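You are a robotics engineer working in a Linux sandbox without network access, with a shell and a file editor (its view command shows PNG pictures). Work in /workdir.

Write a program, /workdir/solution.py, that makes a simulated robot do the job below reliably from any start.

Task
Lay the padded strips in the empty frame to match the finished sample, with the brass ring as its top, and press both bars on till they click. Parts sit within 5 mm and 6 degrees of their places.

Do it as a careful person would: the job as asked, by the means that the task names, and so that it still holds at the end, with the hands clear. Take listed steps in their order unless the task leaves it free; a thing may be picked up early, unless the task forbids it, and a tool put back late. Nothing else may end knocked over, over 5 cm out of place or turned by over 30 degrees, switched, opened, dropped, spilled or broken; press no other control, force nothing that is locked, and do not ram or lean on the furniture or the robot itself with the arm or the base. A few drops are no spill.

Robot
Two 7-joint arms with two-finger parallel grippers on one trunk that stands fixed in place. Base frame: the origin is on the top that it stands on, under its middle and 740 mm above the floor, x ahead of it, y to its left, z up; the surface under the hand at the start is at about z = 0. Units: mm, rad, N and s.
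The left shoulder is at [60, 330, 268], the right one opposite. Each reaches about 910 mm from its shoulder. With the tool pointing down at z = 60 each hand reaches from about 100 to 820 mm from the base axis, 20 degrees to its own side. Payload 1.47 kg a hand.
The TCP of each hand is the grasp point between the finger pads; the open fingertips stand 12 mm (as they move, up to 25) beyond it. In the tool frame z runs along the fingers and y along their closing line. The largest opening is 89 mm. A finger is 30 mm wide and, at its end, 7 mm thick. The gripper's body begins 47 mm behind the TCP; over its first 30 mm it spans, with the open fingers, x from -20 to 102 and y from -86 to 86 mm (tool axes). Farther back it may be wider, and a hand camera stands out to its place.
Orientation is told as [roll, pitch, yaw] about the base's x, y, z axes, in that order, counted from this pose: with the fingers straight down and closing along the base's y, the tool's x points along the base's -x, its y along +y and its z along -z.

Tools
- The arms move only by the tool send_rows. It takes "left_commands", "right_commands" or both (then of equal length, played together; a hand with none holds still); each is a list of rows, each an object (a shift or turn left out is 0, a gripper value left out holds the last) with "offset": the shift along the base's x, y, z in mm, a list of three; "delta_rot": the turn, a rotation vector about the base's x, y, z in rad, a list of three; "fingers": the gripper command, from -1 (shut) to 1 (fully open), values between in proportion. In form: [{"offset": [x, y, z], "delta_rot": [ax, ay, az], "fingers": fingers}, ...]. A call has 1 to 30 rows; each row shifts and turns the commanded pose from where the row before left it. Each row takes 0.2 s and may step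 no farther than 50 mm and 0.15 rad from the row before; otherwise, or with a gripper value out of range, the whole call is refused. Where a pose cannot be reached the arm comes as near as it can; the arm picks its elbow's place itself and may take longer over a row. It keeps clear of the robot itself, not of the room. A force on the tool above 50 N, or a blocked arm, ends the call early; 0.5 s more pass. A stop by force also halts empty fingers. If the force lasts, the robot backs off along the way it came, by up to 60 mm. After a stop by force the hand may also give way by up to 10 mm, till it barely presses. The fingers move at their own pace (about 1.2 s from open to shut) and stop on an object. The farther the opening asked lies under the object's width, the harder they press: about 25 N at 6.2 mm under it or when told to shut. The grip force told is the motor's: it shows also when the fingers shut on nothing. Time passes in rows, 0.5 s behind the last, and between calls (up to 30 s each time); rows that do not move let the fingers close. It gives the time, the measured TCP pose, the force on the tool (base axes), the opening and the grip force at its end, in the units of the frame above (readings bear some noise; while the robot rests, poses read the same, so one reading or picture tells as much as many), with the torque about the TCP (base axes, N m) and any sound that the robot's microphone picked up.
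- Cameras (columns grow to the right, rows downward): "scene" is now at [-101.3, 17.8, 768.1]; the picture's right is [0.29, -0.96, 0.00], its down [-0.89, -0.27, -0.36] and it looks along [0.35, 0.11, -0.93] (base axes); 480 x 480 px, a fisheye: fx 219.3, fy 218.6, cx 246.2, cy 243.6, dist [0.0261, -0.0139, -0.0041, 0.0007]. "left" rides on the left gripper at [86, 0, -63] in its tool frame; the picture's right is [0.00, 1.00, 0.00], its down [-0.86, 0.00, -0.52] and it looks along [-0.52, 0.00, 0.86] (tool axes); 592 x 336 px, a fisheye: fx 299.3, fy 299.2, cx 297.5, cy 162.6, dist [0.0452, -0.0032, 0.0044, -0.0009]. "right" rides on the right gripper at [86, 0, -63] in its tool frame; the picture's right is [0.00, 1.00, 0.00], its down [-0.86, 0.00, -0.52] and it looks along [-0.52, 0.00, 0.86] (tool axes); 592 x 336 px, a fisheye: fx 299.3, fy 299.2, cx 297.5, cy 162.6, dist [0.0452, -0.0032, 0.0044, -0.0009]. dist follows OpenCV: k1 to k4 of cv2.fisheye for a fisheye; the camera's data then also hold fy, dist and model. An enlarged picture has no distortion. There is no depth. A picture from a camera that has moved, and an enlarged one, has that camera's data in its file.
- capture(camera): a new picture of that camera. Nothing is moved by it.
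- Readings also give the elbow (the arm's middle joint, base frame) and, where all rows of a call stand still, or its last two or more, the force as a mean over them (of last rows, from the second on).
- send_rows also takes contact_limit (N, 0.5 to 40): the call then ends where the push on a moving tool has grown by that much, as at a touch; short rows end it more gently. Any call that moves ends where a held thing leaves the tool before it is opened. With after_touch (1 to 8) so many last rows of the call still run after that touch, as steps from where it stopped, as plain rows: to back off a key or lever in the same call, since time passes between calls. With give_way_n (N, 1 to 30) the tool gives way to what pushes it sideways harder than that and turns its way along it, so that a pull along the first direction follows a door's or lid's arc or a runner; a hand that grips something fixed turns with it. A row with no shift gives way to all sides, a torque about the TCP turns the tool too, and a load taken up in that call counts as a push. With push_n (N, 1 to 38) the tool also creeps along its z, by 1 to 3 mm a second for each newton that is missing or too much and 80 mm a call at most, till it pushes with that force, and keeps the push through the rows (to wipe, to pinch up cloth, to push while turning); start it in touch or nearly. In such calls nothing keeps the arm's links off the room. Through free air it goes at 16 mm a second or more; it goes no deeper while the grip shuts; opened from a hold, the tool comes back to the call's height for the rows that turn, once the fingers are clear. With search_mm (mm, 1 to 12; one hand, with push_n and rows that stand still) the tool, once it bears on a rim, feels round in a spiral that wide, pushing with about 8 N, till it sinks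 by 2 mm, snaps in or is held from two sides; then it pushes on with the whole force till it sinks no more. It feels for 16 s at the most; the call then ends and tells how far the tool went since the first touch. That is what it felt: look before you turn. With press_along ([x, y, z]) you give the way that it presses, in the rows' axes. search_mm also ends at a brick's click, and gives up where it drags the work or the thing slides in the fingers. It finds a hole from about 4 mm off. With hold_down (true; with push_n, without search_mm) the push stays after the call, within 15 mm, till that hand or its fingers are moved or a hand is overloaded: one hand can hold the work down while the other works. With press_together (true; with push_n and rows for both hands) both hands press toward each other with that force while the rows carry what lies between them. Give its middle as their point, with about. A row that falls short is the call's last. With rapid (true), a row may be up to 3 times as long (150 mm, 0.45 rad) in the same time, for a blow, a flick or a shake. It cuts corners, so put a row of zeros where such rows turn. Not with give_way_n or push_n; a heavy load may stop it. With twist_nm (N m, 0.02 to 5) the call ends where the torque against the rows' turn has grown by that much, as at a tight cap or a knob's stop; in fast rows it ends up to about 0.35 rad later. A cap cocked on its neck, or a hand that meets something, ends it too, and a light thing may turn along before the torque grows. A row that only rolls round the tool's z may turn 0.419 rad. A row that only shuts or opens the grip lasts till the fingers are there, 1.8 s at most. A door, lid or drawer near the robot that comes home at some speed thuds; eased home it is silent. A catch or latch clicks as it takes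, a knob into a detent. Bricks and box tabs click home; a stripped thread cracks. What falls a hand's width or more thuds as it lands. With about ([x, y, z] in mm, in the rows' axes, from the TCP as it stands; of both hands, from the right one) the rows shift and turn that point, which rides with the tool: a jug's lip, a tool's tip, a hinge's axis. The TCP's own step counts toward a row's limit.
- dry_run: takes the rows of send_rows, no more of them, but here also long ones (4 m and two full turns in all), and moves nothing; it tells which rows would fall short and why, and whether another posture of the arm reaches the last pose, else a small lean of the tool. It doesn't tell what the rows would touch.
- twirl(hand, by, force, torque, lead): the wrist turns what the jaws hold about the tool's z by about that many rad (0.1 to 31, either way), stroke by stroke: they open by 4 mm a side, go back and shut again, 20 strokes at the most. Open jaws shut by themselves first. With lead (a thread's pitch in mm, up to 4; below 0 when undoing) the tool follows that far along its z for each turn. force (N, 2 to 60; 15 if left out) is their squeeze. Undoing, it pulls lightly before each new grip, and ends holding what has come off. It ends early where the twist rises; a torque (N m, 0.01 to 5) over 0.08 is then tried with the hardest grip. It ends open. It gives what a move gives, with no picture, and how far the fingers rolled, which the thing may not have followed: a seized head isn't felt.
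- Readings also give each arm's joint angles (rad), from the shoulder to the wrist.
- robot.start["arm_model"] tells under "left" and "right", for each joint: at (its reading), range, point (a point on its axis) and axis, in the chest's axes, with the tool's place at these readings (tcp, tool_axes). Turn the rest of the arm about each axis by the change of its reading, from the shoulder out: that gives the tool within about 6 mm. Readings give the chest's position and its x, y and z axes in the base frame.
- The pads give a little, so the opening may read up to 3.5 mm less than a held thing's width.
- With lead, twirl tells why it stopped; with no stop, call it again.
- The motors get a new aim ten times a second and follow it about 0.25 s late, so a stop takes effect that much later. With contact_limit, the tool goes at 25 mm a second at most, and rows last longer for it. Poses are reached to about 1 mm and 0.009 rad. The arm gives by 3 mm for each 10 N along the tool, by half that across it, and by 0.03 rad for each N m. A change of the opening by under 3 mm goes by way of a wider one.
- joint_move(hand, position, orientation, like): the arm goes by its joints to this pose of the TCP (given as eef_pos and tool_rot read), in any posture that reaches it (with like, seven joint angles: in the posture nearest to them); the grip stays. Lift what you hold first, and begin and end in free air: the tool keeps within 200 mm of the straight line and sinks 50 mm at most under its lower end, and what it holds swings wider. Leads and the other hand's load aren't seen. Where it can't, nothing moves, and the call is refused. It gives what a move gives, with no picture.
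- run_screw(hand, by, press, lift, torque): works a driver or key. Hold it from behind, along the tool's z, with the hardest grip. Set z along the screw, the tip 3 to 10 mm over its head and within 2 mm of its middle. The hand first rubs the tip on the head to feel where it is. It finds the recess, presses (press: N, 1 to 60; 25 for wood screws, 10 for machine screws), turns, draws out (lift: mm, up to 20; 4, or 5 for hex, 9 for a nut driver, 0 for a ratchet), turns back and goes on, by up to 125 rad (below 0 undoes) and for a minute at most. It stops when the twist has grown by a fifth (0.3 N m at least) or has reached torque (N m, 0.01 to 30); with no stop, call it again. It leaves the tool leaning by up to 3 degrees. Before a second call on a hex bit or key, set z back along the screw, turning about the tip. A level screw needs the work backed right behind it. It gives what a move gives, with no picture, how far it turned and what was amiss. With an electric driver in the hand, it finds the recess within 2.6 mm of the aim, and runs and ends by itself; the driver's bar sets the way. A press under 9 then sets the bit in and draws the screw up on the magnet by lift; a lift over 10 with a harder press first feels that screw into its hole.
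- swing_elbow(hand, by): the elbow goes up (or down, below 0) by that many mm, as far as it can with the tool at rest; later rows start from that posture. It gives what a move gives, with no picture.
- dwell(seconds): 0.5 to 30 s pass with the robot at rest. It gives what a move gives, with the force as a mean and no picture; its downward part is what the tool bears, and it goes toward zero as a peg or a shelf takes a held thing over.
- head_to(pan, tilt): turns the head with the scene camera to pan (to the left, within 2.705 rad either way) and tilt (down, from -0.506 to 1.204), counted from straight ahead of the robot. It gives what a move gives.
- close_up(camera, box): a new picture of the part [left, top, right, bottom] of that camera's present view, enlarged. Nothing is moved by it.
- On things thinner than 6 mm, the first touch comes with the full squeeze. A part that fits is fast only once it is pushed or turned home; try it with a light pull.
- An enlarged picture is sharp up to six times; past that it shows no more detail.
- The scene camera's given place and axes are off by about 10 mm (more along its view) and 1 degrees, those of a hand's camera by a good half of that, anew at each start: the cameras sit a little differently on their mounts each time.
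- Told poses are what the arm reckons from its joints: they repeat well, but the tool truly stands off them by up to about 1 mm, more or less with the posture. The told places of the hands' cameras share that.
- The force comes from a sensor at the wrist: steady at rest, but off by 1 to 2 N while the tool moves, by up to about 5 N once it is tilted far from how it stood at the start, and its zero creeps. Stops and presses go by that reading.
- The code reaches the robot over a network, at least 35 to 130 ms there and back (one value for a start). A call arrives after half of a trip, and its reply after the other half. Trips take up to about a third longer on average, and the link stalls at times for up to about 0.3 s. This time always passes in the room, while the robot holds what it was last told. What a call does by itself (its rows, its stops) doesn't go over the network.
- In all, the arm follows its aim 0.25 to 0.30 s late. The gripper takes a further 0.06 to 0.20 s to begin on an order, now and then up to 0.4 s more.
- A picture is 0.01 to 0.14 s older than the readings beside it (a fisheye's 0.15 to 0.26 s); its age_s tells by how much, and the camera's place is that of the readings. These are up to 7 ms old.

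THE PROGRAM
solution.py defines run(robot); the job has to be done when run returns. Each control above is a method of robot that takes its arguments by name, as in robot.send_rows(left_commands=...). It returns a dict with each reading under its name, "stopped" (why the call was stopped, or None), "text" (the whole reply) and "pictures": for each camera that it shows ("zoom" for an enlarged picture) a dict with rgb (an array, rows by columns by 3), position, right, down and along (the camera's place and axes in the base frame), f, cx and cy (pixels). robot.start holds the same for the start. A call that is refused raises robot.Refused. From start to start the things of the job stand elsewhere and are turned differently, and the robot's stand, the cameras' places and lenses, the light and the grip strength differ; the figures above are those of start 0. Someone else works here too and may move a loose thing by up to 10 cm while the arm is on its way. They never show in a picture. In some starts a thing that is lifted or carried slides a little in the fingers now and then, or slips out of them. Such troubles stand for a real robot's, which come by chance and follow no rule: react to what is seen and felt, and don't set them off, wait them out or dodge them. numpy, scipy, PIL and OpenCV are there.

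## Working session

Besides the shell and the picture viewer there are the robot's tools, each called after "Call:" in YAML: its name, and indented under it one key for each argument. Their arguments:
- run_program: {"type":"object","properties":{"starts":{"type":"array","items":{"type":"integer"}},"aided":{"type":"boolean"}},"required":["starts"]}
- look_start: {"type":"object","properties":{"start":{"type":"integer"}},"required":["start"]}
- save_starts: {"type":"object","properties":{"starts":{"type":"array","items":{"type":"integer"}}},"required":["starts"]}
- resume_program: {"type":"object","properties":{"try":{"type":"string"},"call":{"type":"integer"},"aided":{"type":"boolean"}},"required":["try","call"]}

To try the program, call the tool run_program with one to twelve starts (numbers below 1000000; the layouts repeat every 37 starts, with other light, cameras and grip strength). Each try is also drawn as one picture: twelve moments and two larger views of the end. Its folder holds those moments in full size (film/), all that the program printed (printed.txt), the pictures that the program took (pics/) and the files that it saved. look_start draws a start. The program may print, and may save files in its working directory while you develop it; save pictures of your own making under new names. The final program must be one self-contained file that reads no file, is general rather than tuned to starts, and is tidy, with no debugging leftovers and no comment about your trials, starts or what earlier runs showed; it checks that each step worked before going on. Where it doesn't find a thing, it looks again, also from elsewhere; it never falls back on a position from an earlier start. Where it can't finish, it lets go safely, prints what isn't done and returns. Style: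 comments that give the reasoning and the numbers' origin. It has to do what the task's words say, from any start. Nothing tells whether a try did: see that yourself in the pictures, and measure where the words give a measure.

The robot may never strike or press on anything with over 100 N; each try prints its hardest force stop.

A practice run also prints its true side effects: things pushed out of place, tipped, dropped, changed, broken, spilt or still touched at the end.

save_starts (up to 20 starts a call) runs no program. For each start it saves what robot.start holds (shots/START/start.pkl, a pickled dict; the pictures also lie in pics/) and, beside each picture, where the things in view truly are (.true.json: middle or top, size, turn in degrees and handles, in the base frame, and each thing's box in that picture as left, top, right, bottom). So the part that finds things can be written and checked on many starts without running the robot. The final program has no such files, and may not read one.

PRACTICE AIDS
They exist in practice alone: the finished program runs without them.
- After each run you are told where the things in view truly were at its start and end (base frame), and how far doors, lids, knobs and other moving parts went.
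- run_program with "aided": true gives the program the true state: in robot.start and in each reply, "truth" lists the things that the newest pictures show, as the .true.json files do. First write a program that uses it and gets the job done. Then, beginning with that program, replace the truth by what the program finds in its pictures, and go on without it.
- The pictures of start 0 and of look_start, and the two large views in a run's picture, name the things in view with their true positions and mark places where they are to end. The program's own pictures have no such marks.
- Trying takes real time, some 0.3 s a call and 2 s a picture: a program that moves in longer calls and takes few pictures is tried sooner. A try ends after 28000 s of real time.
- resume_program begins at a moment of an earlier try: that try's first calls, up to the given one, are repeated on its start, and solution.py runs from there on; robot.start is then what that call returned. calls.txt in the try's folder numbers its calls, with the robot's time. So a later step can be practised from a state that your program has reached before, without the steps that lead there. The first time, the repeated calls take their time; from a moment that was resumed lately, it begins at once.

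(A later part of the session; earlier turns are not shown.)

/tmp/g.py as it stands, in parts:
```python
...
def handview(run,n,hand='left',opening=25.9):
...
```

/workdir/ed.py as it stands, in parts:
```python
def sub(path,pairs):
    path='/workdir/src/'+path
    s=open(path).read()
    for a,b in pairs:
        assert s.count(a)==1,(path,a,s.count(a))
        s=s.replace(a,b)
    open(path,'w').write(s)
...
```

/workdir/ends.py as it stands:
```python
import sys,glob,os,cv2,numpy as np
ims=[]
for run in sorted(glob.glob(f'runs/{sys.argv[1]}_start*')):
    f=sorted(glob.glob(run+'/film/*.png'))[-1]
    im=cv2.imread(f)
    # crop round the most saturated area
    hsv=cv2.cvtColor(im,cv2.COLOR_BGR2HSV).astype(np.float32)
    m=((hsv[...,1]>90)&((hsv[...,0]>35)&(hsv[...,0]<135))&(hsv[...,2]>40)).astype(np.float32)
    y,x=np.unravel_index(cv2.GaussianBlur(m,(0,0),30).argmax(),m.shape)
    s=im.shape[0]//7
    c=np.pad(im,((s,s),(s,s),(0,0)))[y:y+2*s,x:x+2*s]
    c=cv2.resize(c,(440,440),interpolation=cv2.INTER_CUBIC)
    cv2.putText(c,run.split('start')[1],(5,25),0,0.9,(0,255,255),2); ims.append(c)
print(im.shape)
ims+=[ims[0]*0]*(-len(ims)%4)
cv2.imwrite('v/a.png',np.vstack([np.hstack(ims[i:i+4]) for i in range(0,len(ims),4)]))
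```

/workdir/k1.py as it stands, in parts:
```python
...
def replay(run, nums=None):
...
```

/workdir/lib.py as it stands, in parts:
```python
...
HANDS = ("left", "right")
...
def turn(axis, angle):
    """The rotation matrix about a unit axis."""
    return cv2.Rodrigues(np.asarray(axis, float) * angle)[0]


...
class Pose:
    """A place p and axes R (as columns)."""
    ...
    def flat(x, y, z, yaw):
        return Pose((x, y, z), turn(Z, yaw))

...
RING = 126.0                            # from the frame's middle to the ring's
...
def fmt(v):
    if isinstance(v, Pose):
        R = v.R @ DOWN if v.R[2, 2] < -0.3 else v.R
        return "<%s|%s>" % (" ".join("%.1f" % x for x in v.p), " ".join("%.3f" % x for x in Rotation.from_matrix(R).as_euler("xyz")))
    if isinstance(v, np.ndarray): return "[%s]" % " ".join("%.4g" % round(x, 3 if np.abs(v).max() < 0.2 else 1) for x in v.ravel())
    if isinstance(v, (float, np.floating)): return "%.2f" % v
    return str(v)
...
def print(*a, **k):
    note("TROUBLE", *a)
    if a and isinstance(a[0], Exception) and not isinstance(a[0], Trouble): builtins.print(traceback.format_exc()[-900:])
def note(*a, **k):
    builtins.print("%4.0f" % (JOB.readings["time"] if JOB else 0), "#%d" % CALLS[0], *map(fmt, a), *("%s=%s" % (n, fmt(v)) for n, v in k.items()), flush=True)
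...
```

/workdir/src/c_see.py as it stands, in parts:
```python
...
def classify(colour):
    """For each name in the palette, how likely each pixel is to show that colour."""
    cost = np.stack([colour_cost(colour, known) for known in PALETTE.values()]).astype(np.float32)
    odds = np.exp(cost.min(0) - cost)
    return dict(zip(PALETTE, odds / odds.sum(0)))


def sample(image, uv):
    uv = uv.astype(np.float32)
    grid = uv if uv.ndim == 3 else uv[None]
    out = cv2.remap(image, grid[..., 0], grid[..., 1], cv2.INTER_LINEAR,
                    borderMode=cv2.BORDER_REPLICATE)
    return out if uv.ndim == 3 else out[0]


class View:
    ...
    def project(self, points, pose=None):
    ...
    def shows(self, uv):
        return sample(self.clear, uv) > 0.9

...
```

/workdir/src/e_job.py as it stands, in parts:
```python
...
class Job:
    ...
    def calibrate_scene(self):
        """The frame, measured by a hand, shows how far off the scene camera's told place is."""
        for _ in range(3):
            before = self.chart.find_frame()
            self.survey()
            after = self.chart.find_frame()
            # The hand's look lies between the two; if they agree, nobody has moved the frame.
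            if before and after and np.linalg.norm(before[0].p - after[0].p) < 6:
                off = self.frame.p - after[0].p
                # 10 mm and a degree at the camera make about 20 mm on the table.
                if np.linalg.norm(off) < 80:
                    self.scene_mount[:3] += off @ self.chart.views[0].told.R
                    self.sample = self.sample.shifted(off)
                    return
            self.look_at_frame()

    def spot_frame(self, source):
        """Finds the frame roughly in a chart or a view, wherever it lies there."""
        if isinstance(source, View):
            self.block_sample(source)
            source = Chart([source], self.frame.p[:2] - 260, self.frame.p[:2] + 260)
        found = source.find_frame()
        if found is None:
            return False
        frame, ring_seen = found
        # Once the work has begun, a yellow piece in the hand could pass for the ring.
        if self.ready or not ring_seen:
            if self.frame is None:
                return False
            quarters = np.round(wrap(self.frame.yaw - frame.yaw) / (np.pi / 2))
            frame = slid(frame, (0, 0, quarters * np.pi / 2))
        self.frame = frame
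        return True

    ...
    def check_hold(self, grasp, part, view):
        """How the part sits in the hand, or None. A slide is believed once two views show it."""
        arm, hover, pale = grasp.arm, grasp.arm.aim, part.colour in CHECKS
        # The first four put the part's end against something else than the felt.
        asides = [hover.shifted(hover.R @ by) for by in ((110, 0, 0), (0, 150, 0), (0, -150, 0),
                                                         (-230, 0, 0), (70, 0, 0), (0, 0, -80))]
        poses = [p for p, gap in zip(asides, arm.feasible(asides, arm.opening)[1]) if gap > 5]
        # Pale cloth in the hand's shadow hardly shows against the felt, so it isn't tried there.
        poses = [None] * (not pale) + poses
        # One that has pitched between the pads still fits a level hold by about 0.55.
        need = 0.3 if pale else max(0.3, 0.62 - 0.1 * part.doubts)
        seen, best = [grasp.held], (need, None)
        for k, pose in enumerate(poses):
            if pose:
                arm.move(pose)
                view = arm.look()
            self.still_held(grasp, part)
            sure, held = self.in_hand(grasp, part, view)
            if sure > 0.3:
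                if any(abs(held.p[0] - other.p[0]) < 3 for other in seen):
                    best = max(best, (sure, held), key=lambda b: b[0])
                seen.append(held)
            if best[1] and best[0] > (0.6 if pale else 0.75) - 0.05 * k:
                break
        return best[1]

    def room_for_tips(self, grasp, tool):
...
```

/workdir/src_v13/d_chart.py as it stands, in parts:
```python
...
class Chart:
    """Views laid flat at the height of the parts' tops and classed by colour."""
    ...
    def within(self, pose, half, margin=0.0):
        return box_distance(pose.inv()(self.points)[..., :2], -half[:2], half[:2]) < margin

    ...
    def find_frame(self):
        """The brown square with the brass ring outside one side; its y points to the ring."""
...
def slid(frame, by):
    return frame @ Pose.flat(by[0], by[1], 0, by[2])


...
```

```bash
cd /workdir && python3 ends.py 058 && python3 - <<'EOF'
import re
s=open('/tmp/meas.py').read()
T='''T={
279:"400 27 2;397 98 -178;467 13 -88;356 -1 -88;414 -74 -178;376 0 -88;336 -1 -88;413 -35 -178;487 14 92;403 11 -88;316 -2 -88;413 -15 2;399 77 2;448 12 -88;414 -54 2;399 57 -178",
288:"359 -155 -90;429 -154 -90;343 -183 -180;343 -222 0;332 -110 0;257 -165 -90;332 -130 -180;333 -90 0;296 -166 90;343 -242 0;342 -156 179;333 -69 0;316 -166 90;409 -156 90;342 -202 0;276 -166 90",
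289:"380 -72 -87;450 -67 -87;365 -100 4;368 -139 3;351 -29 -177;279 -88 93;352 -49 -177;350 -9 -177;318 -87 -87;369 -159 -177;364 -74 4;349 12 3;338 -86 94;429 -70 -87;366 -120 4;298 -87 -87",
290:"366 229 -90;437 229 -90;350 162 -180;339 274 0;264 218 91;339 254 1;339 294 180;304 218 91;351 142 -180;349 228 1;340 315 1;324 217 91;416 229 90;350 182 0;284 218 91;396 228 91",
291:"382 231 -89;452 233 -89;366 164 -179;355 276 1;280 219 91;355 257 1;354 296 -179;319 220 91;367 144 -179;365 230 91;354 317 1;340 219 -89;431 231 -89;365 184 -179;300 219 -89;411 231 91",
292:"375 -164 -87;274 -169 -87;359 -137 3;357 -98 -177;373 -209 -177;445 -149 -87;372 -189 -177;374 -229 -177;406 -151 93;356 -78 -177;360 -162 93;375 -249 3;386 -152 93;294 -167 93;358 -117 -177;426 -150 -87",
293:"365 -275 -90;436 -274 91;350 -302 -180;349 -342 -180;340 -230 0;263 -286 -90;340 -250 179;339 -210 -180;303 -286 -90;349 -361 0;350 -276 -91;339 -189 1;323 -286 -90;415 -275 -90;350 -322 0;283 -286 -90",
294:"356 -167 -90;427 -167 -90;340 -194 0;340 -234 -180;330 -122 0;254 -178 90;329 -142 -180;330 -102 -180;294 -178 -90;340 -253 0;341 -168 1;330 -81 0;314 -178 -90;406 -167 -90;340 -214 -180;274 -178 90",
295:"395 221 -90;465 221 -91;379 154 180;369 266 180;293 211 -90;368 246 -180;369 287 0;333 210 90;379 135 180;378 219 180;370 307 180;353 211 90;445 220 -90;379 174 180;313 211 -90;425 220 -90",
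296:"390 219 -92;461 217 -92;372 153 178;366 265 -2;288 212 -92;365 244 178;366 285 178;328 210 -92;372 133 178;374 218 178;367 305 -2;348 209 88;440 217 -92;373 172 -2;308 211 88;420 217 88",
297:"365 229 -90;435 229 -90;350 162 -180;340 274 -180;263 218 90;339 254 -180;339 294 -180;303 218 -90;349 142 0;349 228 0;339 314 0;323 217 -90;415 228 90;349 181 -180;283 217 90;395 228 -90",
298:"366 -171 -90;436 -170 -90;349 -197 -180;350 -238 0;339 -126 0;264 -182 -90;339 -146 0;340 -106 -180;304 -182 90;350 -257 -180;349 -172 90;340 -85 0;324 -182 90;416 -171 -90;350 -218 -179;284 -182 -90"}
'''
open('/tmp/meas2.py','w').write(s[:s.index('T={')]+T+s[s.index('for s,t'):])
EOF
python3 /tmp/meas2.py; cmp solution.py runs/058_start298/solution.py && echo "solution.py is the tested file"; grep -l "no click" runs/058_*/printed.txt
```

```text
(400, 640, 3)
279 worst place error 2.4 mm lay 0 worst turn 0.0
288 worst place error 2.0 mm lay 0 worst turn 1.0
289 worst place error 1.9 mm lay 0 worst turn 1.0
290 worst place error 2.0 mm lay 0 worst turn 1.0
291 worst place error 1.9 mm lay 0 worst turn 0.0
292 worst place error 3.0 mm lay 2 worst turn 0.0
293 worst place error 1.4 mm lay 0 worst turn 1.0
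294 worst place error 1.4 mm lay 0 worst turn 1.0
295 worst place error 2.2 mm lay 0 worst turn 1.0
296 worst place error 1.9 mm lay 0 worst turn 0.0
297 worst place error 2.0 mm lay 0 worst turn 0.0
298 worst place error 1.4 mm lay 0 worst turn 1.0
solution.py is the tested file
```

View /workdir/v/a.png

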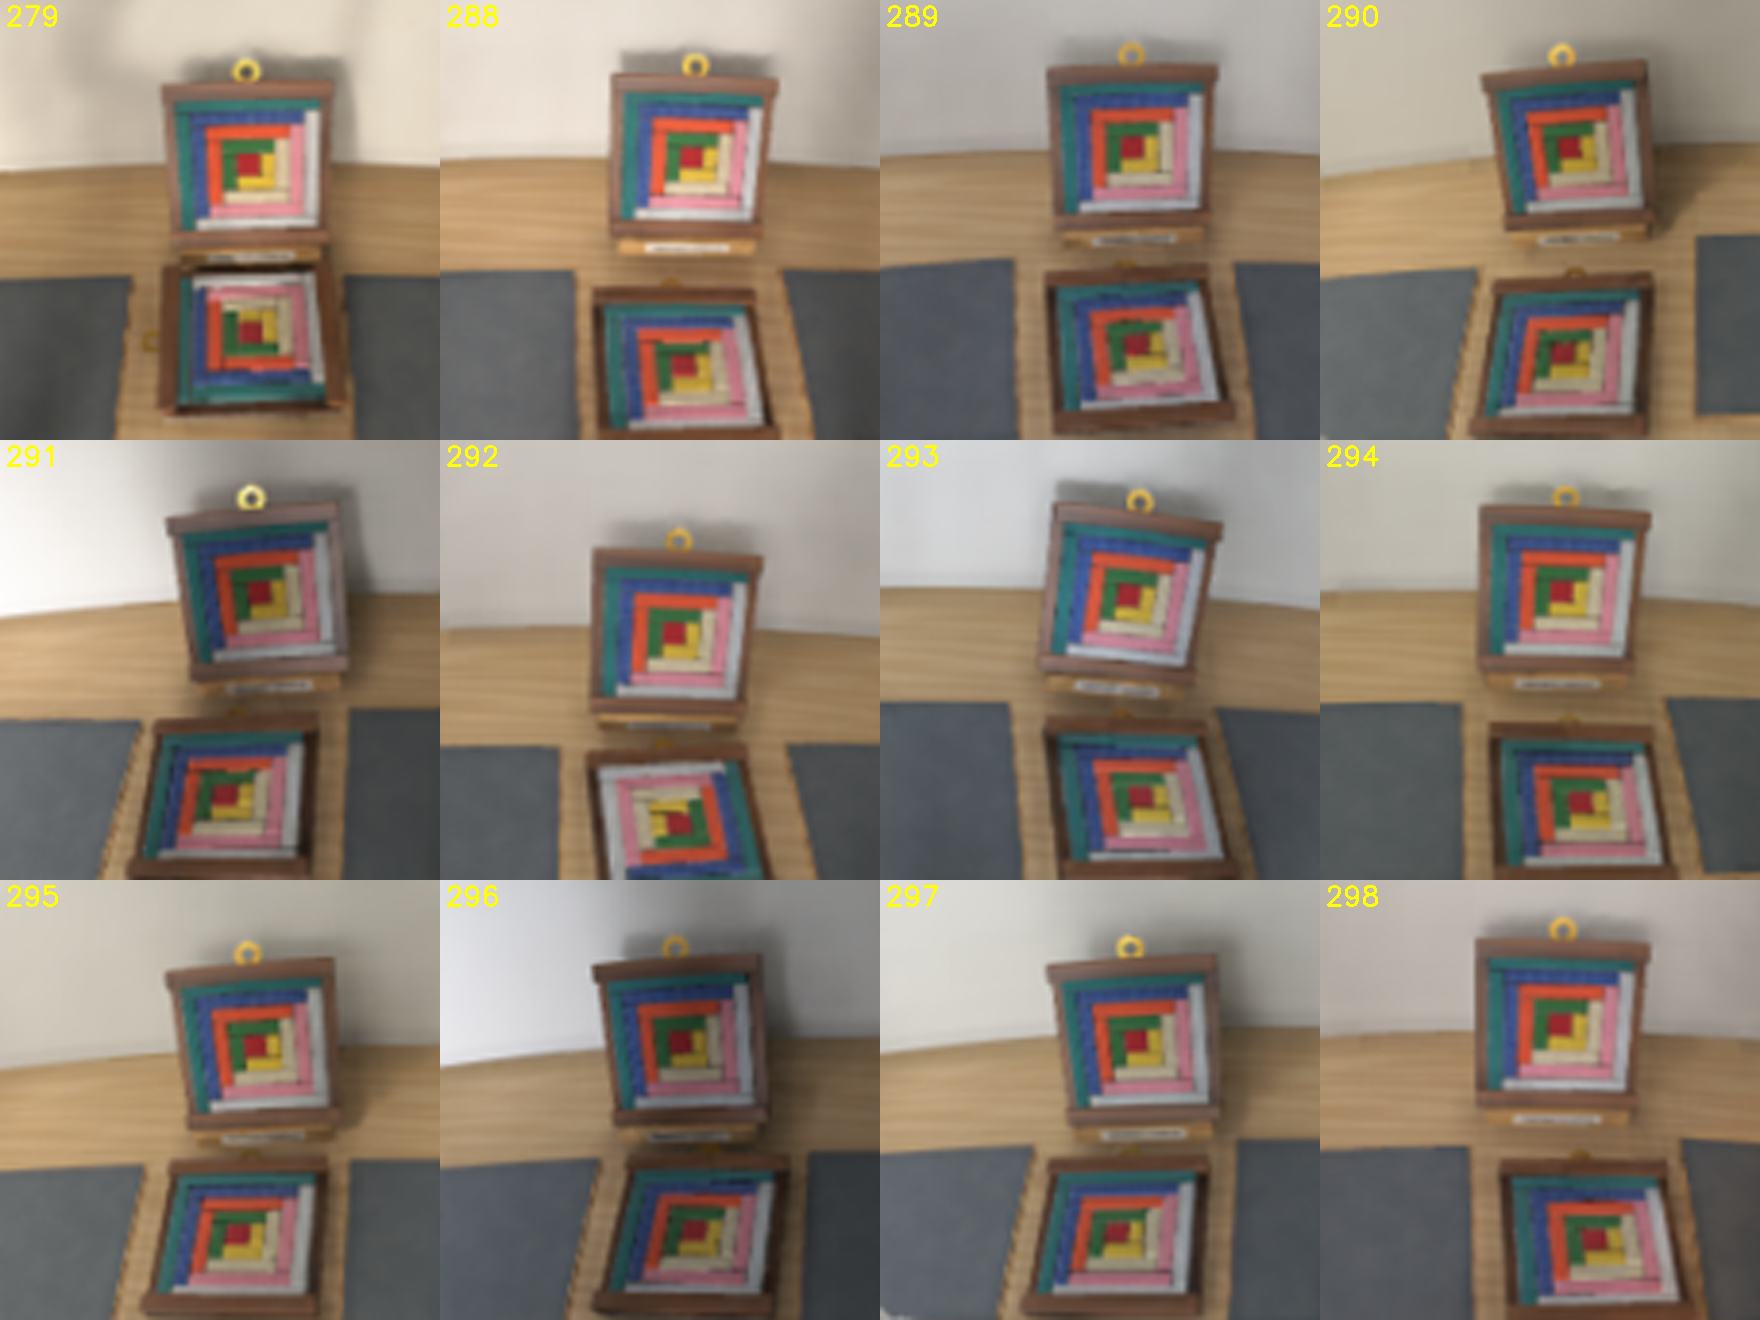

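```bash
cd /workdir && export OMP_NUM_THREADS=1 && grep -n "def find_frame" -A48 src/d_chart.py; grep -n "RING" src/*.py; python3 sheet.py 058_start292 8 22 3; grep -n "def fit_mount" -A30 src/*.py | cut -d- -f3-; python3 - <<'EOF'
from k1 import *
j=replay('058_start292'); f=j.chart.find_frame(); print(fmt(f[0]),f[1], j.lay)
EOF
```

```text
102:    def find_frame(self):
103-        """The brown square with the brass ring outside one side; its y points to the ring."""
104-        brown = self.like["brown"] - 0.3 * self.seen.astype(np.float32)
105-        grid = np.arange(-130, 130.1, self.CELL)
106-        grid = np.stack([*np.meshgrid(grid, grid, indexing="ij"), np.zeros((len(grid),) * 2)], -1)
107-        best = (0.35, None)
108-        for yaw in np.arange(0, np.pi / 2, 0.045):
109-            out = np.abs(np.abs(grid @ turn(Z, yaw)).max(-1) - (INNER + OUTER) / 2)
110-            kernel = (out < 7) / (out < 7).sum() - 0.5 * ((out > 12) & (out < 20)) / (out < 8).sum()
111-            match = cv2.filter2D(brown, -1, kernel, borderType=cv2.BORDER_CONSTANT)
112-            if match.max() > best[0]:
113-                x, y, _ = self.points.reshape(-1, 3)[match.argmax()]
114-                best = (match.max(), Pose.flat(x, y, 0, yaw))
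115-        if best[1] is None:
116-            return None
117-        turns = [best[1] @ Pose.flat(0, 0, 0, k * np.pi / 2) for k in range(4)]
118-        brass = [self.like["yellow"][self.within(t @ Pose(Y * RING), np.array([16, 16]))].sum()
119-                 for t in turns]
120-        return turns[np.argmax(brass)], max(brass) > 2 * sorted(brass)[-2] + 8
121-
122-    def find_table(self):
123-        """The space over the table's top, as a box (pose, low, high)."""
124-        top = cv2.morphologyEx(cv2.medianBlur(self.like["table"], 5), cv2.MORPH_OPEN, self.disc(18))
125-        # Nearer the robot a wooden floor shows beside the table, so only its far half counts.
126-        xy = self.points[(top > 0) & (self.points[..., 0] > 480)][:, :2]
127-
128-        def edge(across, along):
129-            """The outermost point in each band of 20 mm."""
130-            bands = (along // 20).astype(int)
131-            return np.array([(along[bands == b].mean(), across[bands == b].max())
132-                             for b in np.unique(bands)]).T
133-
134-        along, far = edge(*xy.T)
135-        table = Pose.flat(0, 0, 0, -np.arctan(theilslopes(far, along)[0]))
136-        x, y = (xy @ table.R[:2, :2]).T
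137-        # An arm may hide the edge in more than half of the bands.
138-        far, left, right = (np.percentile(edge(*way)[1], 80) for way in ((x, y), (y, x), (-y, x)))
139-        return table, (-5, -right, -1e3), (far, left, 1e3)
140-
141-
142-def frame_edges(view, frame, reach, covered=()):
143-    """Matches the rails' upper edges that stand out against what lies beyond them.
144-
145-    Their lower edges are left out, as their walls are dark; so are the sides that a bar covers.
146-    """
147-    # Brown is redder than the line on which wood, felt and trays lie, and darker than wood.
148-    redness = view.colour[..., 0] + 0.65 * view.colour[..., 1]
149-    odds = np.clip((redness - 0.06) / 0.018 - 3 * (view.colour[..., 2] + 0.25), -30, 30)
150-    like = ((redness < 0.33) / (1 + np.exp(-odds))).astype(np.float32)
src/a_base.py:161:RING = 126.0                            # from the frame's middle to the ring's
src/d_chart.py:118:        brass = [self.like["yellow"][self.within(t @ Pose(Y * RING), np.array([16, 16]))].sum()
src/e_job.py:233:            allowed &= ~chart.within(self.frame @ Pose(Y * RING), np.array([17, 17]))
src/e_job.py:751:        taken |= chart.within(self.frame, np.array([OUTER, RING + 15]), 10)
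6
src/d_chart.py:190:def fit_mount(views, guess):
    """A hand camera's true place and the frame's pose, from views of the frame from all round.

    An error in the mount turns with the hand while the frame stays, which tells the two apart.
    Gives None unless all views agree, as they won't if the frame was moved between them.
    """
    x = np.zeros(9)
    for reach in (12, 8, 5, 2.5, 1.5):
        for view in views:
            view.pose = view.told.nudged(x[:6])
        matches = [frame_edges(view, slid(guess, x[6:]), reach) for view in views]
        if min(len(m.points) for m in matches) < 15:
            return None
        x = solve(lambda y: np.concatenate([m.misses(slid(guess, y[6:]), m.view.told.nudged(y[:6]))
                                            for m in matches]),
                  x, (8, 8, 8, 0.02, 0.02, 0.02, 20, 20, 0.1), rounds=4, noise=0.3)
    frame = slid(guess, x[6:])
    agree = min(m.support(frame, m.view.told.nudged(x[:6])) for m in matches) > 0.5
    return (x[:6], frame) if agree else None


# ---------------------------------------------------------------------------- the sample

def cabin():
    """The log cabin's 17 places as (round, x, y, length, runs along x), in laying order.

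    Each round is an L of a short and a long strip; they go round the middle on alternate
    corners. The order works from the corner at (+x, -y) to the opposite one, so that each
    piece can be slid toward +x and -y against others or the rails.
    """
    inward, outward = [], []
<337.5 -135.0 0.0|0.000 0.000 -1.481> True [[1. 0. 0.]
 [0. 1. 0.]
 [0. 0. 1.]]
```

View /workdir/v/a.png

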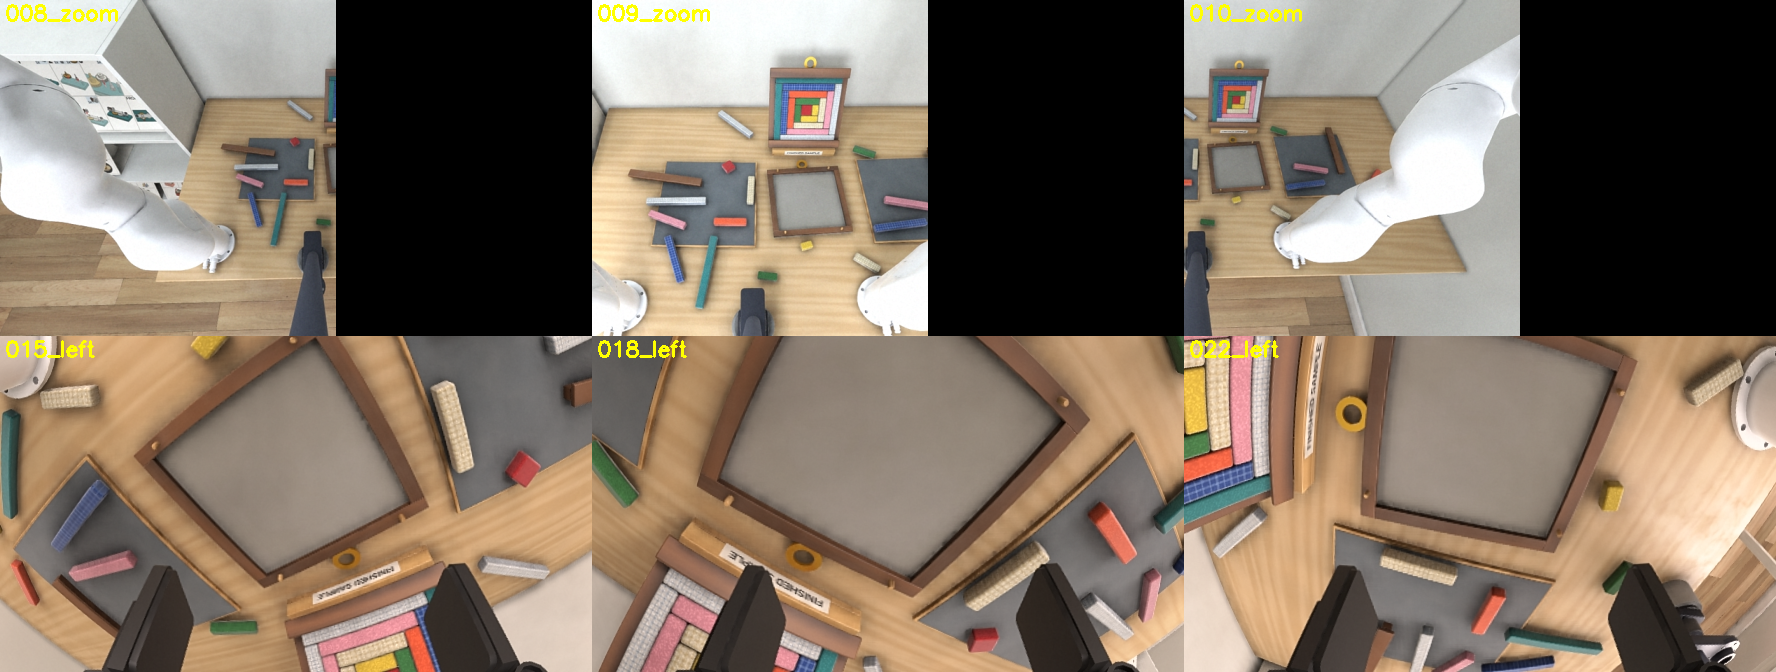

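```bash
cd /workdir && export OMP_NUM_THREADS=1 && cat > /tmp/e.py <<'EOF'
from ed import *
sub('d_chart.py',[
('''"""The brown square with the brass ring outside one side; its y points to the ring."""''','''"""The pose of the brown square, whichever way round, or None."""'''),
("""        if best[1] is None:
            return None
        turns = [best[1] @ Pose.flat(0, 0, 0, k * np.pi / 2) for k in range(4)]
        brass = [self.like["yellow"][self.within(t @ Pose(Y * RING), np.array([16, 16]))].sum()
                 for t in turns]
        return turns[np.argmax(brass)], max(brass) > 2 * sorted(brass)[-2] + 8
""","""        return best[1]
"""),
("""def fit_mount(views, guess):""",'''def turned_to_ring(views, frame):
    """The frame's pose with its y toward the brass ring, or None if the views don't show that.

    A yellow strip beside a rail has the ring's colour, but not its hole.
    """
    circle = np.array([turn(Z, a) @ X for a in np.arange(24) * np.pi / 12])
    turns, scores = [slid(frame, (0, 0, k * np.pi / 2)) for k in range(4)], []
    for pose in turns:
        shares = []
        # In its hole, on its wall and outside it; its top is 4 mm over the table.
        for radius in (3, 11, 20):
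            uvs = [view.project(pose((0, RING, 4) + radius * circle)) for view in views]
            brass = np.concatenate([classify(sample(view.colour, uv))["yellow"][view.shows(uv)]
                                    for view, uv in zip(views, uvs)])
            shares.append(brass.sum() / max(len(brass), 12))
        scores.append(shares[1] - shares[0] - shares[2])
    note("ring", np.round(scores, 2))
    return turns[np.argmax(scores)] if max(scores) > max(sorted(scores)[-2], 0) + 0.15 else None


def fit_mount(views, guess):'''),
("""    return (x[:6], frame) if agree else None""","""    frame = agree and turned_to_ring(views, frame)
    return (x[:6], frame) if frame else None"""),
])
sub('e_job.py',[
("""np.linalg.norm(before[0].p - after[0].p) < 6:
                off = self.frame.p - after[0].p""","""np.linalg.norm(before.p - after.p) < 6:
                off = self.frame.p - after.p"""),
("""        found = source.find_frame()
        if found is None:
            return False
        frame, ring_seen = found
        # Once the work has begun, a yellow piece in the hand could pass for the ring.
        if self.ready or not ring_seen:
            if self.frame is None:
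                return False
""","""        frame = source.find_frame()
        if frame is None:
            return False
        # Which side has the ring is left to the close views that the cameras are fitted with.
        if self.frame:
""")])
EOF
PYTHONPATH=. python3 /tmp/e.py && ./build.sh r1.py && grep -n "find_frame\|fit_mount" src/*.py && cat > /tmp/h.py <<'EOF'
import sys; sys.path.insert(0,'/workdir'); sys.path.insert(0,'/tmp')
from g import *
import glob,os
lib.note=lambda *a,**k: print('   ',*a,end='')
for run in sys.argv[1:]:
    fs=sorted((int(os.path.basename(f).split('_')[0]),os.path.basename(f)[:-4].split('_')[1]) for f in glob.glob(f'runs/{run}/pics/0[1-6]*.png'))
    for hand in HANDS:
        ns=[n for n,h in fs if h==hand][:5]
        vs=[handview(run,'%03d'%n,hand,34)[0] for n in ns]
        c=vs[0].pose.p+vs[0].pose.R[:,2]*vs[0].pose.p[2]/-vs[0].pose.R[2,2]
        f=Chart([vs[0]],c[:2]-260,c[:2]+260).find_frame()
        print(run,hand,end=' ')
        r=f and fit_mount(vs,f)
        print(' ->',r and (np.round(r[1].p[:2]),round(np.degrees(r[1].yaw))),flush=True)
EOF
(timeout 45 python3 /tmp/h.py 058_start292 058_start279 058_start296 058_start293 058_start291 058_start298 056_start266 056_start269 056_start272 > /tmp/h1.txt 2>&1 & timeout 45 python3 /tmp/h.py 058_start290 058_start295 057_start283 057_start277 058_start297 056_start265 056_start275 057_start284 057_start282 > /tmp/h2.txt 2>&1; wait); cat /tmp/h1.txt /tmp/h2.txt
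```

```text
src/d_chart.py:102:    def find_frame(self):
src/d_chart.py:205:def fit_mount(views, guess):
src/e_job.py:141:            found = len(views) >= 3 and fit_mount(views, self.frame)
src/e_job.py:165:            before = self.chart.find_frame()
src/e_job.py:167:            after = self.chart.find_frame()
src/e_job.py:183:        frame = source.find_frame()
058_start292 left     ring [-0.   -0.12 -0.   -0.03] -> None
058_start292 right     ring [-0.   -0.07 -0.   -0.08] -> None
058_start279 left     ring [-0.04 -0.   -0.   -0.  ] -> None
058_start279 right     ring [-0.11 -0.   -0.   -0.  ] -> None
058_start296 left     ring [-0.   -0.   -0.   -0.34] -> None
058_start296 right     ring [-0.  -0.  -0.  -0.2] -> None
058_start293 left     ring [-0.   -0.   -0.   -0.13] -> None
058_start293 right     ring [-0.   -0.   -0.   -0.06] -> None
058_start291 left     ring [-0.01 -0.   -0.   -0.29] -> None
058_start291 right     ring [-0.   -0.   -0.   -0.28] -> None
058_start298 left     ring [-0.   -0.   -0.   -0.02] -> None
058_start298 right     ring [-0.   -0.   -0.   -0.04] -> None
056_start266 left  -> None
056_start266 right     ring [-0.   -0.   -0.   -0.15] -> None
056_start269 left     ring [-0.   -0.   -0.    0.13] -> None
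056_start269 right     ring [-0.   -0.   -0.   -0.21] -> None
056_start272 left     ring [-0.  -0.  -0.   0.1] -> None
056_start272 right     ring [-0.   -0.   -0.   -0.27] -> None
058_start290 left     ring [-0.   -0.   -0.   -0.09] -> None
058_start290 right     ring [-0.   -0.   -0.   -0.23] -> None
058_start295 left     ring [-0.   -0.   -0.   -0.13] -> None
058_start295 right     ring [-0.   -0.   -0.   -0.21] -> None
057_start283 left     ring [-0.   -0.   -0.   -0.16] -> None
057_start283 right     ring [-0.  -0.  -0.  -0.1] -> None
057_start277 left     ring [-0.   -0.   -0.   -0.04] -> None
057_start277 right     ring [-0.   -0.   -0.   -0.14] -> None
058_start297 left     ring [-0.   -0.   -0.   -0.36] -> None
058_start297 right     ring [-0.   -0.   -0.   -0.23] -> None
056_start265 left     ring [-0.   -0.   -0.   -0.18] -> None
056_start265 right     ring [-0.   -0.   -0.   -0.19] -> None
056_start275 left     ring [-0.   -0.   -0.    0.01] -> None
056_start275 right     ring [-0.  -0.  -0.  -0.2] -> None
057_start284 left     ring [-0.   -0.   -0.   -0.14] -> None
057_start284 right     ring [-0.  -0.  -0.  -0.1] -> None
057_start282 left     ring [-0.   -0.   -0.34 -0.  ] -> None
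057_start282 right     ring [-0.   -0.   -0.   -0.14] -> None
```

```bash
cd /workdir; ls src; cat build.sh final.sh; cat src/d_chart.py; cat /tmp/h.py
```

```text
a_base.py
b_arm.py
c_see.py
d_chart.py
e_job.py
f_run.py
z_debug.py
#!/bin/sh
cat src/[a-y]_*.py src/z_debug.py > lib.py
cat lib.py "$1" > solution.py
#!/bin/sh
cat src/[a-y]_*.py | grep -v '^\s*\(note\|dump\|peek\|save\)(' > ${1:-solution.py}
python3 -m py_compile ${1:-solution.py}


@dataclass
class Blob:
    """A patch of one colour on a chart, taken as a rectangle."""
    colour: str
    pose: Pose
    length: float
    cut: bool     # it runs into ground that wasn't seen, so it may be longer


class Chart:
    """Views laid flat at the height of the parts' tops and classed by colour."""

    CELL, HEIGHT = 2.5, 16.0

    def __init__(self, views, low, high):
        xs, ys = (np.arange(a, b, self.CELL) for a, b in zip(low, high))
        self.points = np.stack([*np.meshgrid(xs, ys, indexing="ij"),
                                np.full((len(xs), len(ys)), self.HEIGHT)], -1)
        self.views, self.source = views, np.zeros(self.points.shape[:2], int)
        self.like, best = {}, np.full(self.source.shape, np.inf)
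        # Each view has its own exposure, so they are classed first and joined afterward.
        for i, view in enumerate(views):
            uv = view.project(self.points)
            off_middle = np.linalg.norm(uv / view.clear.shape[::-1] - 0.5, axis=-1)
            take = view.shows(uv) & (off_middle < best)
            best[take], self.source[take] = off_middle[take], i
            for name, like in self.classed(sample(view.colour, uv), view.shows(uv)).items():
                self.like[name] = np.where(take, like, self.like.get(name, np.float32(0)))
        self.seen = best < np.inf

    def classed(self, colour, seen):
        # Shadows are taken out by the brightness of the wood within about 50 mm.
        wood = (classify(colour)["wood"] > 0.9) * seen.astype(np.float32)
        colour[..., 2] -= (cv2.GaussianBlur(wood * colour[..., 2], (0, 0), 20)
                           / (cv2.GaussianBlur(wood, (0, 0), 20) + 0.02))
        like = classify(colour)
        # Pale cloth differs from felt, trays and walls only in being narrow: it is brighter than
        # what lies on both sides of it, or it has wood there, or it is greyer than wood in glare.
        bare = cv2.morphologyEx(like["wood"], cv2.MORPH_OPEN, self.disc(8))
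        grey = colour[..., :2] @ unit(GREY)
        brighter, on_wood, greyer = (cv2.morphologyEx(np.where(seen, image, 1).astype(np.float32),
                                                      cv2.MORPH_TOPHAT, self.disc(20))
                                     for image in (colour[..., 2], 1 - bare, grey))
        pale = like["white"] + like.pop("cream")
        like["white"] = np.maximum(pale * ((brighter > 0.1) | (greyer > 0.09)),
                                   (pale + like["tray"]) * (on_wood > 0.5))
        # Between a rail and a strip the felt is narrow too, but it stands out far less.
        like["bright"] = pale * (brighter > 0.3)
        # Warm light on a wall can come nearer to wood than to any other colour, but it stays
        # greyer than the table, whose own hue may deepen a good deal toward its edges.
        off_hue = colour[..., :2] @ (unit(GREY)[::-1] * (1, -1))
        like["table"] = np.float32((grey < 0.085) & (grey > -0.2) & (np.abs(off_hue) < 0.06))
        return like

    def disc(self, radius):
        return cv2.getStructuringElement(cv2.MORPH_ELLIPSE, (2 * int(radius / self.CELL) + 1,) * 2)

    def within(self, pose, half, margin=0.0):
        return box_distance(pose.inv()(self.points)[..., :2], -half[:2], half[:2]) < margin

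    def at(self, image, points):
        """What an image of the chart's cells holds at these points."""
        return sample(image, (points - self.points[0, 0])[..., 1::-1] / self.CELL)

    def blobs(self, colour, allowed):
        """The patches of that colour in the allowed cells that are large enough for a part."""
        mask = ((self.like[colour] > 0.4) & allowed).astype(np.uint8)
        # Where two colours meet, their blend makes a thin line of a third; opening drops it.
        mask = cv2.morphologyEx(cv2.medianBlur(mask, 3), cv2.MORPH_OPEN, self.disc(5))
        count, label = cv2.connectedComponents(mask)
        rim = cv2.dilate((~self.seen).astype(np.uint8), self.disc(8)) > 0
        found = []
        for cells in (np.argwhere(label == i) for i in range(1, count)):
            while len(cells) * self.CELL ** 2 > 300:
                xy = self.points[tuple(cells.T)][:, :2].astype(np.float32)
                own = np.ones(len(xy), bool)
                if min(cv2.minAreaRect(xy)[1]) > 65:
                    own = self.fullest_band(xy)
                (x, y), (a, b), angle = cv2.minAreaRect(xy[own])
                pose = Pose.flat(x, y, self.HEIGHT, np.radians(angle + 90 * (b > a)))
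                view = self.views[np.bincount(self.source[tuple(cells[own].T)]).argmax()]
                # Seen at a slant, a part's end face adds to its length.
                sight = pose.inv()(view.pose.p)
                length = max(a, b) - 0.6 * HIGH * abs(sight[0] / sight[2])
                if own.sum() * self.CELL ** 2 > 300:
                    found.append(Blob(colour, pose, length, rim[tuple(cells[own].T)].sum() > 5))
                cells = cells[~own]
        return found

    @staticmethod
    def fullest_band(xy):
        """Of parts that touch, the longest: the points in the fullest straight band of 40 mm."""
        bands = []
        for angle in np.arange(0, np.pi, 0.05):
            across = xy @ (np.cos(angle), np.sin(angle))
            middles = np.arange(across.min(), across.max(), 4)
            bands.append(max(np.abs(across - middles[:, None]) < 20, key=np.sum))
        return max(bands, key=np.sum)

    def find_frame(self):
        """The pose of the brown square, whichever way round, or None."""
        brown = self.like["brown"] - 0.3 * self.seen.astype(np.float32)
        grid = np.arange(-130, 130.1, self.CELL)
        grid = np.stack([*np.meshgrid(grid, grid, indexing="ij"), np.zeros((len(grid),) * 2)], -1)
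        best = (0.35, None)
        for yaw in np.arange(0, np.pi / 2, 0.045):
            out = np.abs(np.abs(grid @ turn(Z, yaw)).max(-1) - (INNER + OUTER) / 2)
            kernel = (out < 7) / (out < 7).sum() - 0.5 * ((out > 12) & (out < 20)) / (out < 8).sum()
            match = cv2.filter2D(brown, -1, kernel, borderType=cv2.BORDER_CONSTANT)
            if match.max() > best[0]:
                x, y, _ = self.points.reshape(-1, 3)[match.argmax()]
                best = (match.max(), Pose.flat(x, y, 0, yaw))
        return best[1]

    def find_table(self):
        """The space over the table's top, as a box (pose, low, high)."""
        top = cv2.morphologyEx(cv2.medianBlur(self.like["table"], 5), cv2.MORPH_OPEN, self.disc(18))
        # Nearer the robot a wooden floor shows beside the table, so only its far half counts.
        xy = self.points[(top > 0) & (self.points[..., 0] > 480)][:, :2]

        def edge(across, along):
            """The outermost point in each band of 20 mm."""
            bands = (along // 20).astype(int)
            return np.array([(along[bands == b].mean(), across[bands == b].max())
                             for b in np.unique(bands)]).T

        along, far = edge(*xy.T)
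        table = Pose.flat(0, 0, 0, -np.arctan(theilslopes(far, along)[0]))
        x, y = (xy @ table.R[:2, :2]).T
        # An arm may hide the edge in more than half of the bands.
        far, left, right = (np.percentile(edge(*way)[1], 80) for way in ((x, y), (y, x), (-y, x)))
        return table, (-5, -right, -1e3), (far, left, 1e3)


def frame_edges(view, frame, reach, covered=()):
    """Matches the rails' upper edges that stand out against what lies beyond them.

    Their lower edges are left out, as their walls are dark; so are the sides that a bar covers.
    """
    # Brown is redder than the line on which wood, felt and trays lie, and darker than wood.
    redness = view.colour[..., 0] + 0.65 * view.colour[..., 1]
    odds = np.clip((redness - 0.06) / 0.018 - 3 * (view.colour[..., 2] + 0.25), -30, 30)
    like = ((redness < 0.33) / (1 + np.exp(-odds))).astype(np.float32)
    eye, rows = frame.inv()(view.pose.p), []
    for out in (X, -X, Y, -Y):
        along = np.cross(Z, out)
        for t in np.arange(-88, 89, 4):
            by_peg_or_ring = out[1] and (abs(abs(t) - PEG_ALONG) < 7 or abs(t) < 19)
            if by_peg_or_ring or out[1] in covered:
                continue
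            # From up to 14 mm outside a rail, its outer wall shows under 2 pixels wide.
            if eye @ out < OUTER + 14:
                z = RAIL if eye @ out < OUTER else RAIL / 2
                rows.append((OUTER * out + t * along + z * Z, along, -out))
            if eye @ out > INNER:
                rows.append((INNER * out + t * along + RAIL * Z, along, out))
    # A shadow's edge can lie within 2 mm of a rail's, but only the rail's changes the redness.
    # Blur draws that change toward the darker side, which the weight by brightness undoes.
    image = np.clip(redness, -0.02, 0.25) * np.exp(view.colour[..., 2] / 2)
    return Edges(view, like, image, frame, *np.array(rows).transpose(1, 0, 2),
                 max(2.0, reach * view.pixels_per_mm(frame.p)))


def slid(frame, by):
    return frame @ Pose.flat(by[0], by[1], 0, by[2])


def fit_frame(view, guess, covered=()):
    """The frame's pose from one view, or None unless rails that run both ways bear it out."""
    x = np.zeros(3)
    for reach in (7, 3, 1.5):
        match = frame_edges(view, slid(guess, x), reach, covered)
        if len(match.points) < 25:
            return None
        x = solve(lambda y: match.misses(slid(guess, y)), x, (4, 4, 0.04))
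    close = match.points[np.abs(match.misses(slid(guess, x))) < 1.5]
    on_sides = np.abs(close[:, 0]) > 90
    if min(on_sides.sum(), (~on_sides).sum()) < 12 or len(close) < 0.4 * len(match.tried):
        return None
    return slid(guess, x)


def turned_to_ring(views, frame):
    """The frame's pose with its y toward the brass ring, or None if the views don't show that.

    A yellow strip beside a rail has the ring's colour, but not its hole.
    """
    circle = np.array([turn(Z, a) @ X for a in np.arange(24) * np.pi / 12])
    turns, scores = [slid(frame, (0, 0, k * np.pi / 2)) for k in range(4)], []
    for pose in turns:
        shares = []
        # In its hole, on its wall and outside it; its top is 4 mm over the table.
        for radius in (3, 11, 20):
            uvs = [view.project(pose((0, RING, 4) + radius * circle)) for view in views]
            brass = np.concatenate([classify(sample(view.colour, uv))["yellow"][view.shows(uv)]
                                    for view, uv in zip(views, uvs)])
            shares.append(brass.sum() / max(len(brass), 12))
        scores.append(shares[1] - shares[0] - shares[2])
    note("ring", np.round(scores, 2))
    return turns[np.argmax(scores)] if max(scores) > max(sorted(scores)[-2], 0) + 0.15 else None


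def fit_mount(views, guess):
    """A hand camera's true place and the frame's pose, from views of the frame from all round.

    An error in the mount turns with the hand while the frame stays, which tells the two apart.
    Gives None unless all views agree, as they won't if the frame was moved between them.
    """
    x = np.zeros(9)
    for reach in (12, 8, 5, 2.5, 1.5):
        for view in views:
            view.pose = view.told.nudged(x[:6])
        matches = [frame_edges(view, slid(guess, x[6:]), reach) for view in views]
        if min(len(m.points) for m in matches) < 15:
            return None
        x = solve(lambda y: np.concatenate([m.misses(slid(guess, y[6:]), m.view.told.nudged(y[:6]))
                                            for m in matches]),
                  x, (8, 8, 8, 0.02, 0.02, 0.02, 20, 20, 0.1), rounds=4, noise=0.3)
    frame = slid(guess, x[6:])
    agree = min(m.support(frame, m.view.told.nudged(x[:6])) for m in matches) > 0.5
    frame = agree and turned_to_ring(views, frame)
    return (x[:6], frame) if frame else None


# ---------------------------------------------------------------------------- the sample

def cabin():
    """The log cabin's 17 places as (round, x, y, length, runs along x), in laying order.

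    Each round is an L of a short and a long strip; they go round the middle on alternate
    corners. The order works from the corner at (+x, -y) to the opposite one, so that each
    piece can be slid toward +x and -y against others or the rails.
    """
    inward, outward = [], []
    for k in range(4):
        side, off = SQUARE + 2 * WIDE * k, (SQUARE + WIDE) / 2 + WIDE * k
        inward = [(2 * k + 1, WIDE / 2, -off, side + WIDE, True),
                  (2 * k + 1, off, 0, side, False)] + inward
        outward += [(2 * k + 2, -off, -WIDE / 2, side + WIDE, False),
                    (2 * k + 2, 0, off, side + 2 * WIDE, True)]
    return inward + [(0, 0, 0, SQUARE, True)] + outward


# The eight ways in which that pattern can lie in a square: turned and mirrored.
LAYS = [turn(Z, k * np.pi / 2).round() @ mirror
        for mirror in (np.eye(3), np.array([[0, -1, 0], [-1, 0, 0], [0, 0, 1]])) for k in range(4)]


def find_sample(view):
    """The pixel around which the most cloth colours lie close together."""
    like = classify(view.colour)
    size = int(130 * view.f[0] / 950)
    strong = [c for c in CLOTHS if c not in ("white", "cream")]
    spread = sum(np.sqrt(cv2.blur(((like[c] > 0.6) * view.clear).astype(np.float32), (size, size))
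                         .clip(0, 0.1)) for c in strong)
    spread = cv2.GaussianBlur(spread, (0, 0), size / 4)
    return np.array(np.unravel_index(spread.argmax(), spread.shape)[::-1], float)


def read_sample(view):
    """From an enlarged picture: the sample's pose, how its pattern lies, each round's colour."""
    points, rounds = [], []
    for n, x, y, length, along_x in cabin():
        for t, s in itertools.product(np.arange(5, length - 4, 11) - length / 2, (-6, 0, 6)):
            points.append((x + t, y + s, 0) if along_x else (x + s, y + t, 0))
            rounds.append(n)
    # The bars hide the outer half of the outermost strips.
    keep = np.abs(points).max(1) < 85
    points, rounds = np.array(points)[keep], np.array(rounds)[keep]
    members = np.eye(9)[rounds].T / np.bincount(rounds)[:, None]
    smooth = cv2.GaussianBlur(view.colour * np.float32([1, 1, 0.5]), (0, 0), 2)

    def on_easel(ray):
        return view.pose.p + ray * (EASEL - view.pose.p[2]) / ray[2]

    # It leans back and faces the robot.
    start = Pose(on_easel(view.pose.R @ (*(find_sample(view) - view.centre) / view.f, 1)),
                 turn(Y, LEAN) @ np.array([-Y, Z, -X]).T)
    steps = np.array([10, 10, 40, 0.1, 0.1, 0.03])

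    def unevenness(x, lay):
        colours = sample(smooth, view.project(start.nudged(x * steps)(points @ lay.T)))
        return (members @ (colours - (members @ colours)[rounds]) ** 2).sum() + 1e-3 * x[2:] @ x[2:]

    # A pattern and its mirror image have the same colours, so four lays are tried here.
    tries = [(np.array([a, b, 0, 0, 0, 0]), k) for k in range(4)
             for a, b in itertools.product(np.arange(-3.5, 3.6, 0.7), repeat=2)]
    x, k = min(tries, key=lambda t: unevenness(t[0], LAYS[t[1]]))
    best = minimize(unevenness, x, (LAYS[k],), "Powell", options={"xtol": 0.02, "ftol": 1e-3})
    pose = start.nudged(best.x * steps)
    colours = members @ sample(view.colour, view.project(pose(points @ LAYS[k].T)))
    # Leaning toward the light, the sample is brighter or darker than the table as a whole.
    colours[:, 2] += np.mean([c[2] for c in CLOTHS.values()]) - colours[:, 2].mean()
    cost = np.array([colour_cost(colours, known) for known in CLOTHS.values()]).T
    names = [list(CLOTHS)[i] for i in linear_sum_assignment(cost)[1]]

    def seam_darkness(lay):
        """Where each round's two strips would meet, how much darker it is than just beside."""
        dark = []
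        for n, x, y, length, along_x in cabin():
            if 0 < n < 8 and not along_x:
                end = y + length / 2 * (1 if n % 2 == 0 else -1)
                grid = box_points((x - 5, end - 5, 0), (x + 5, end + 5, 0), 11)[::11]
                light = sample(view.colour, view.project(pose(grid @ lay.T)))[:, 2]
                light = light.reshape(11, 11).mean(0)
                dark.append(np.median(light) - light.min())
        return np.median(dark)

    lay = max((LAYS[k], LAYS[k + 4]), key=seam_darkness)
    # Its known height tells its distance better than its size in the picture does.
    return (Pose(on_easel(pose.p - view.pose.p), pose.R), lay, names) if best.fun < 0.15 else None
import sys; sys.path.insert(0,'/workdir'); sys.path.insert(0,'/tmp')
from g import *
import glob,os
lib.note=lambda *a,**k: print('   ',*a,end='')
for run in sys.argv[1:]:
    fs=sorted((int(os.path.basename(f).split('_')[0]),os.path.basename(f)[:-4].split('_')[1]) for f in glob.glob(f'runs/{run}/pics/0[1-6]*.png'))
    for hand in HANDS:
        ns=[n for n,h in fs if h==hand][:5]
        vs=[handview(run,'%03d'%n,hand,34)[0] for n in ns]
        c=vs[0].pose.p+vs[0].pose.R[:,2]*vs[0].pose.p[2]/-vs[0].pose.R[2,2]
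        f=Chart([vs[0]],c[:2]-260,c[:2]+260).find_frame()
        print(run,hand,end=' ')
        r=f and fit_mount(vs,f)
        print(' ->',r and (np.round(r[1].p[:2]),round(np.degrees(r[1].yaw))),flush=True)
```

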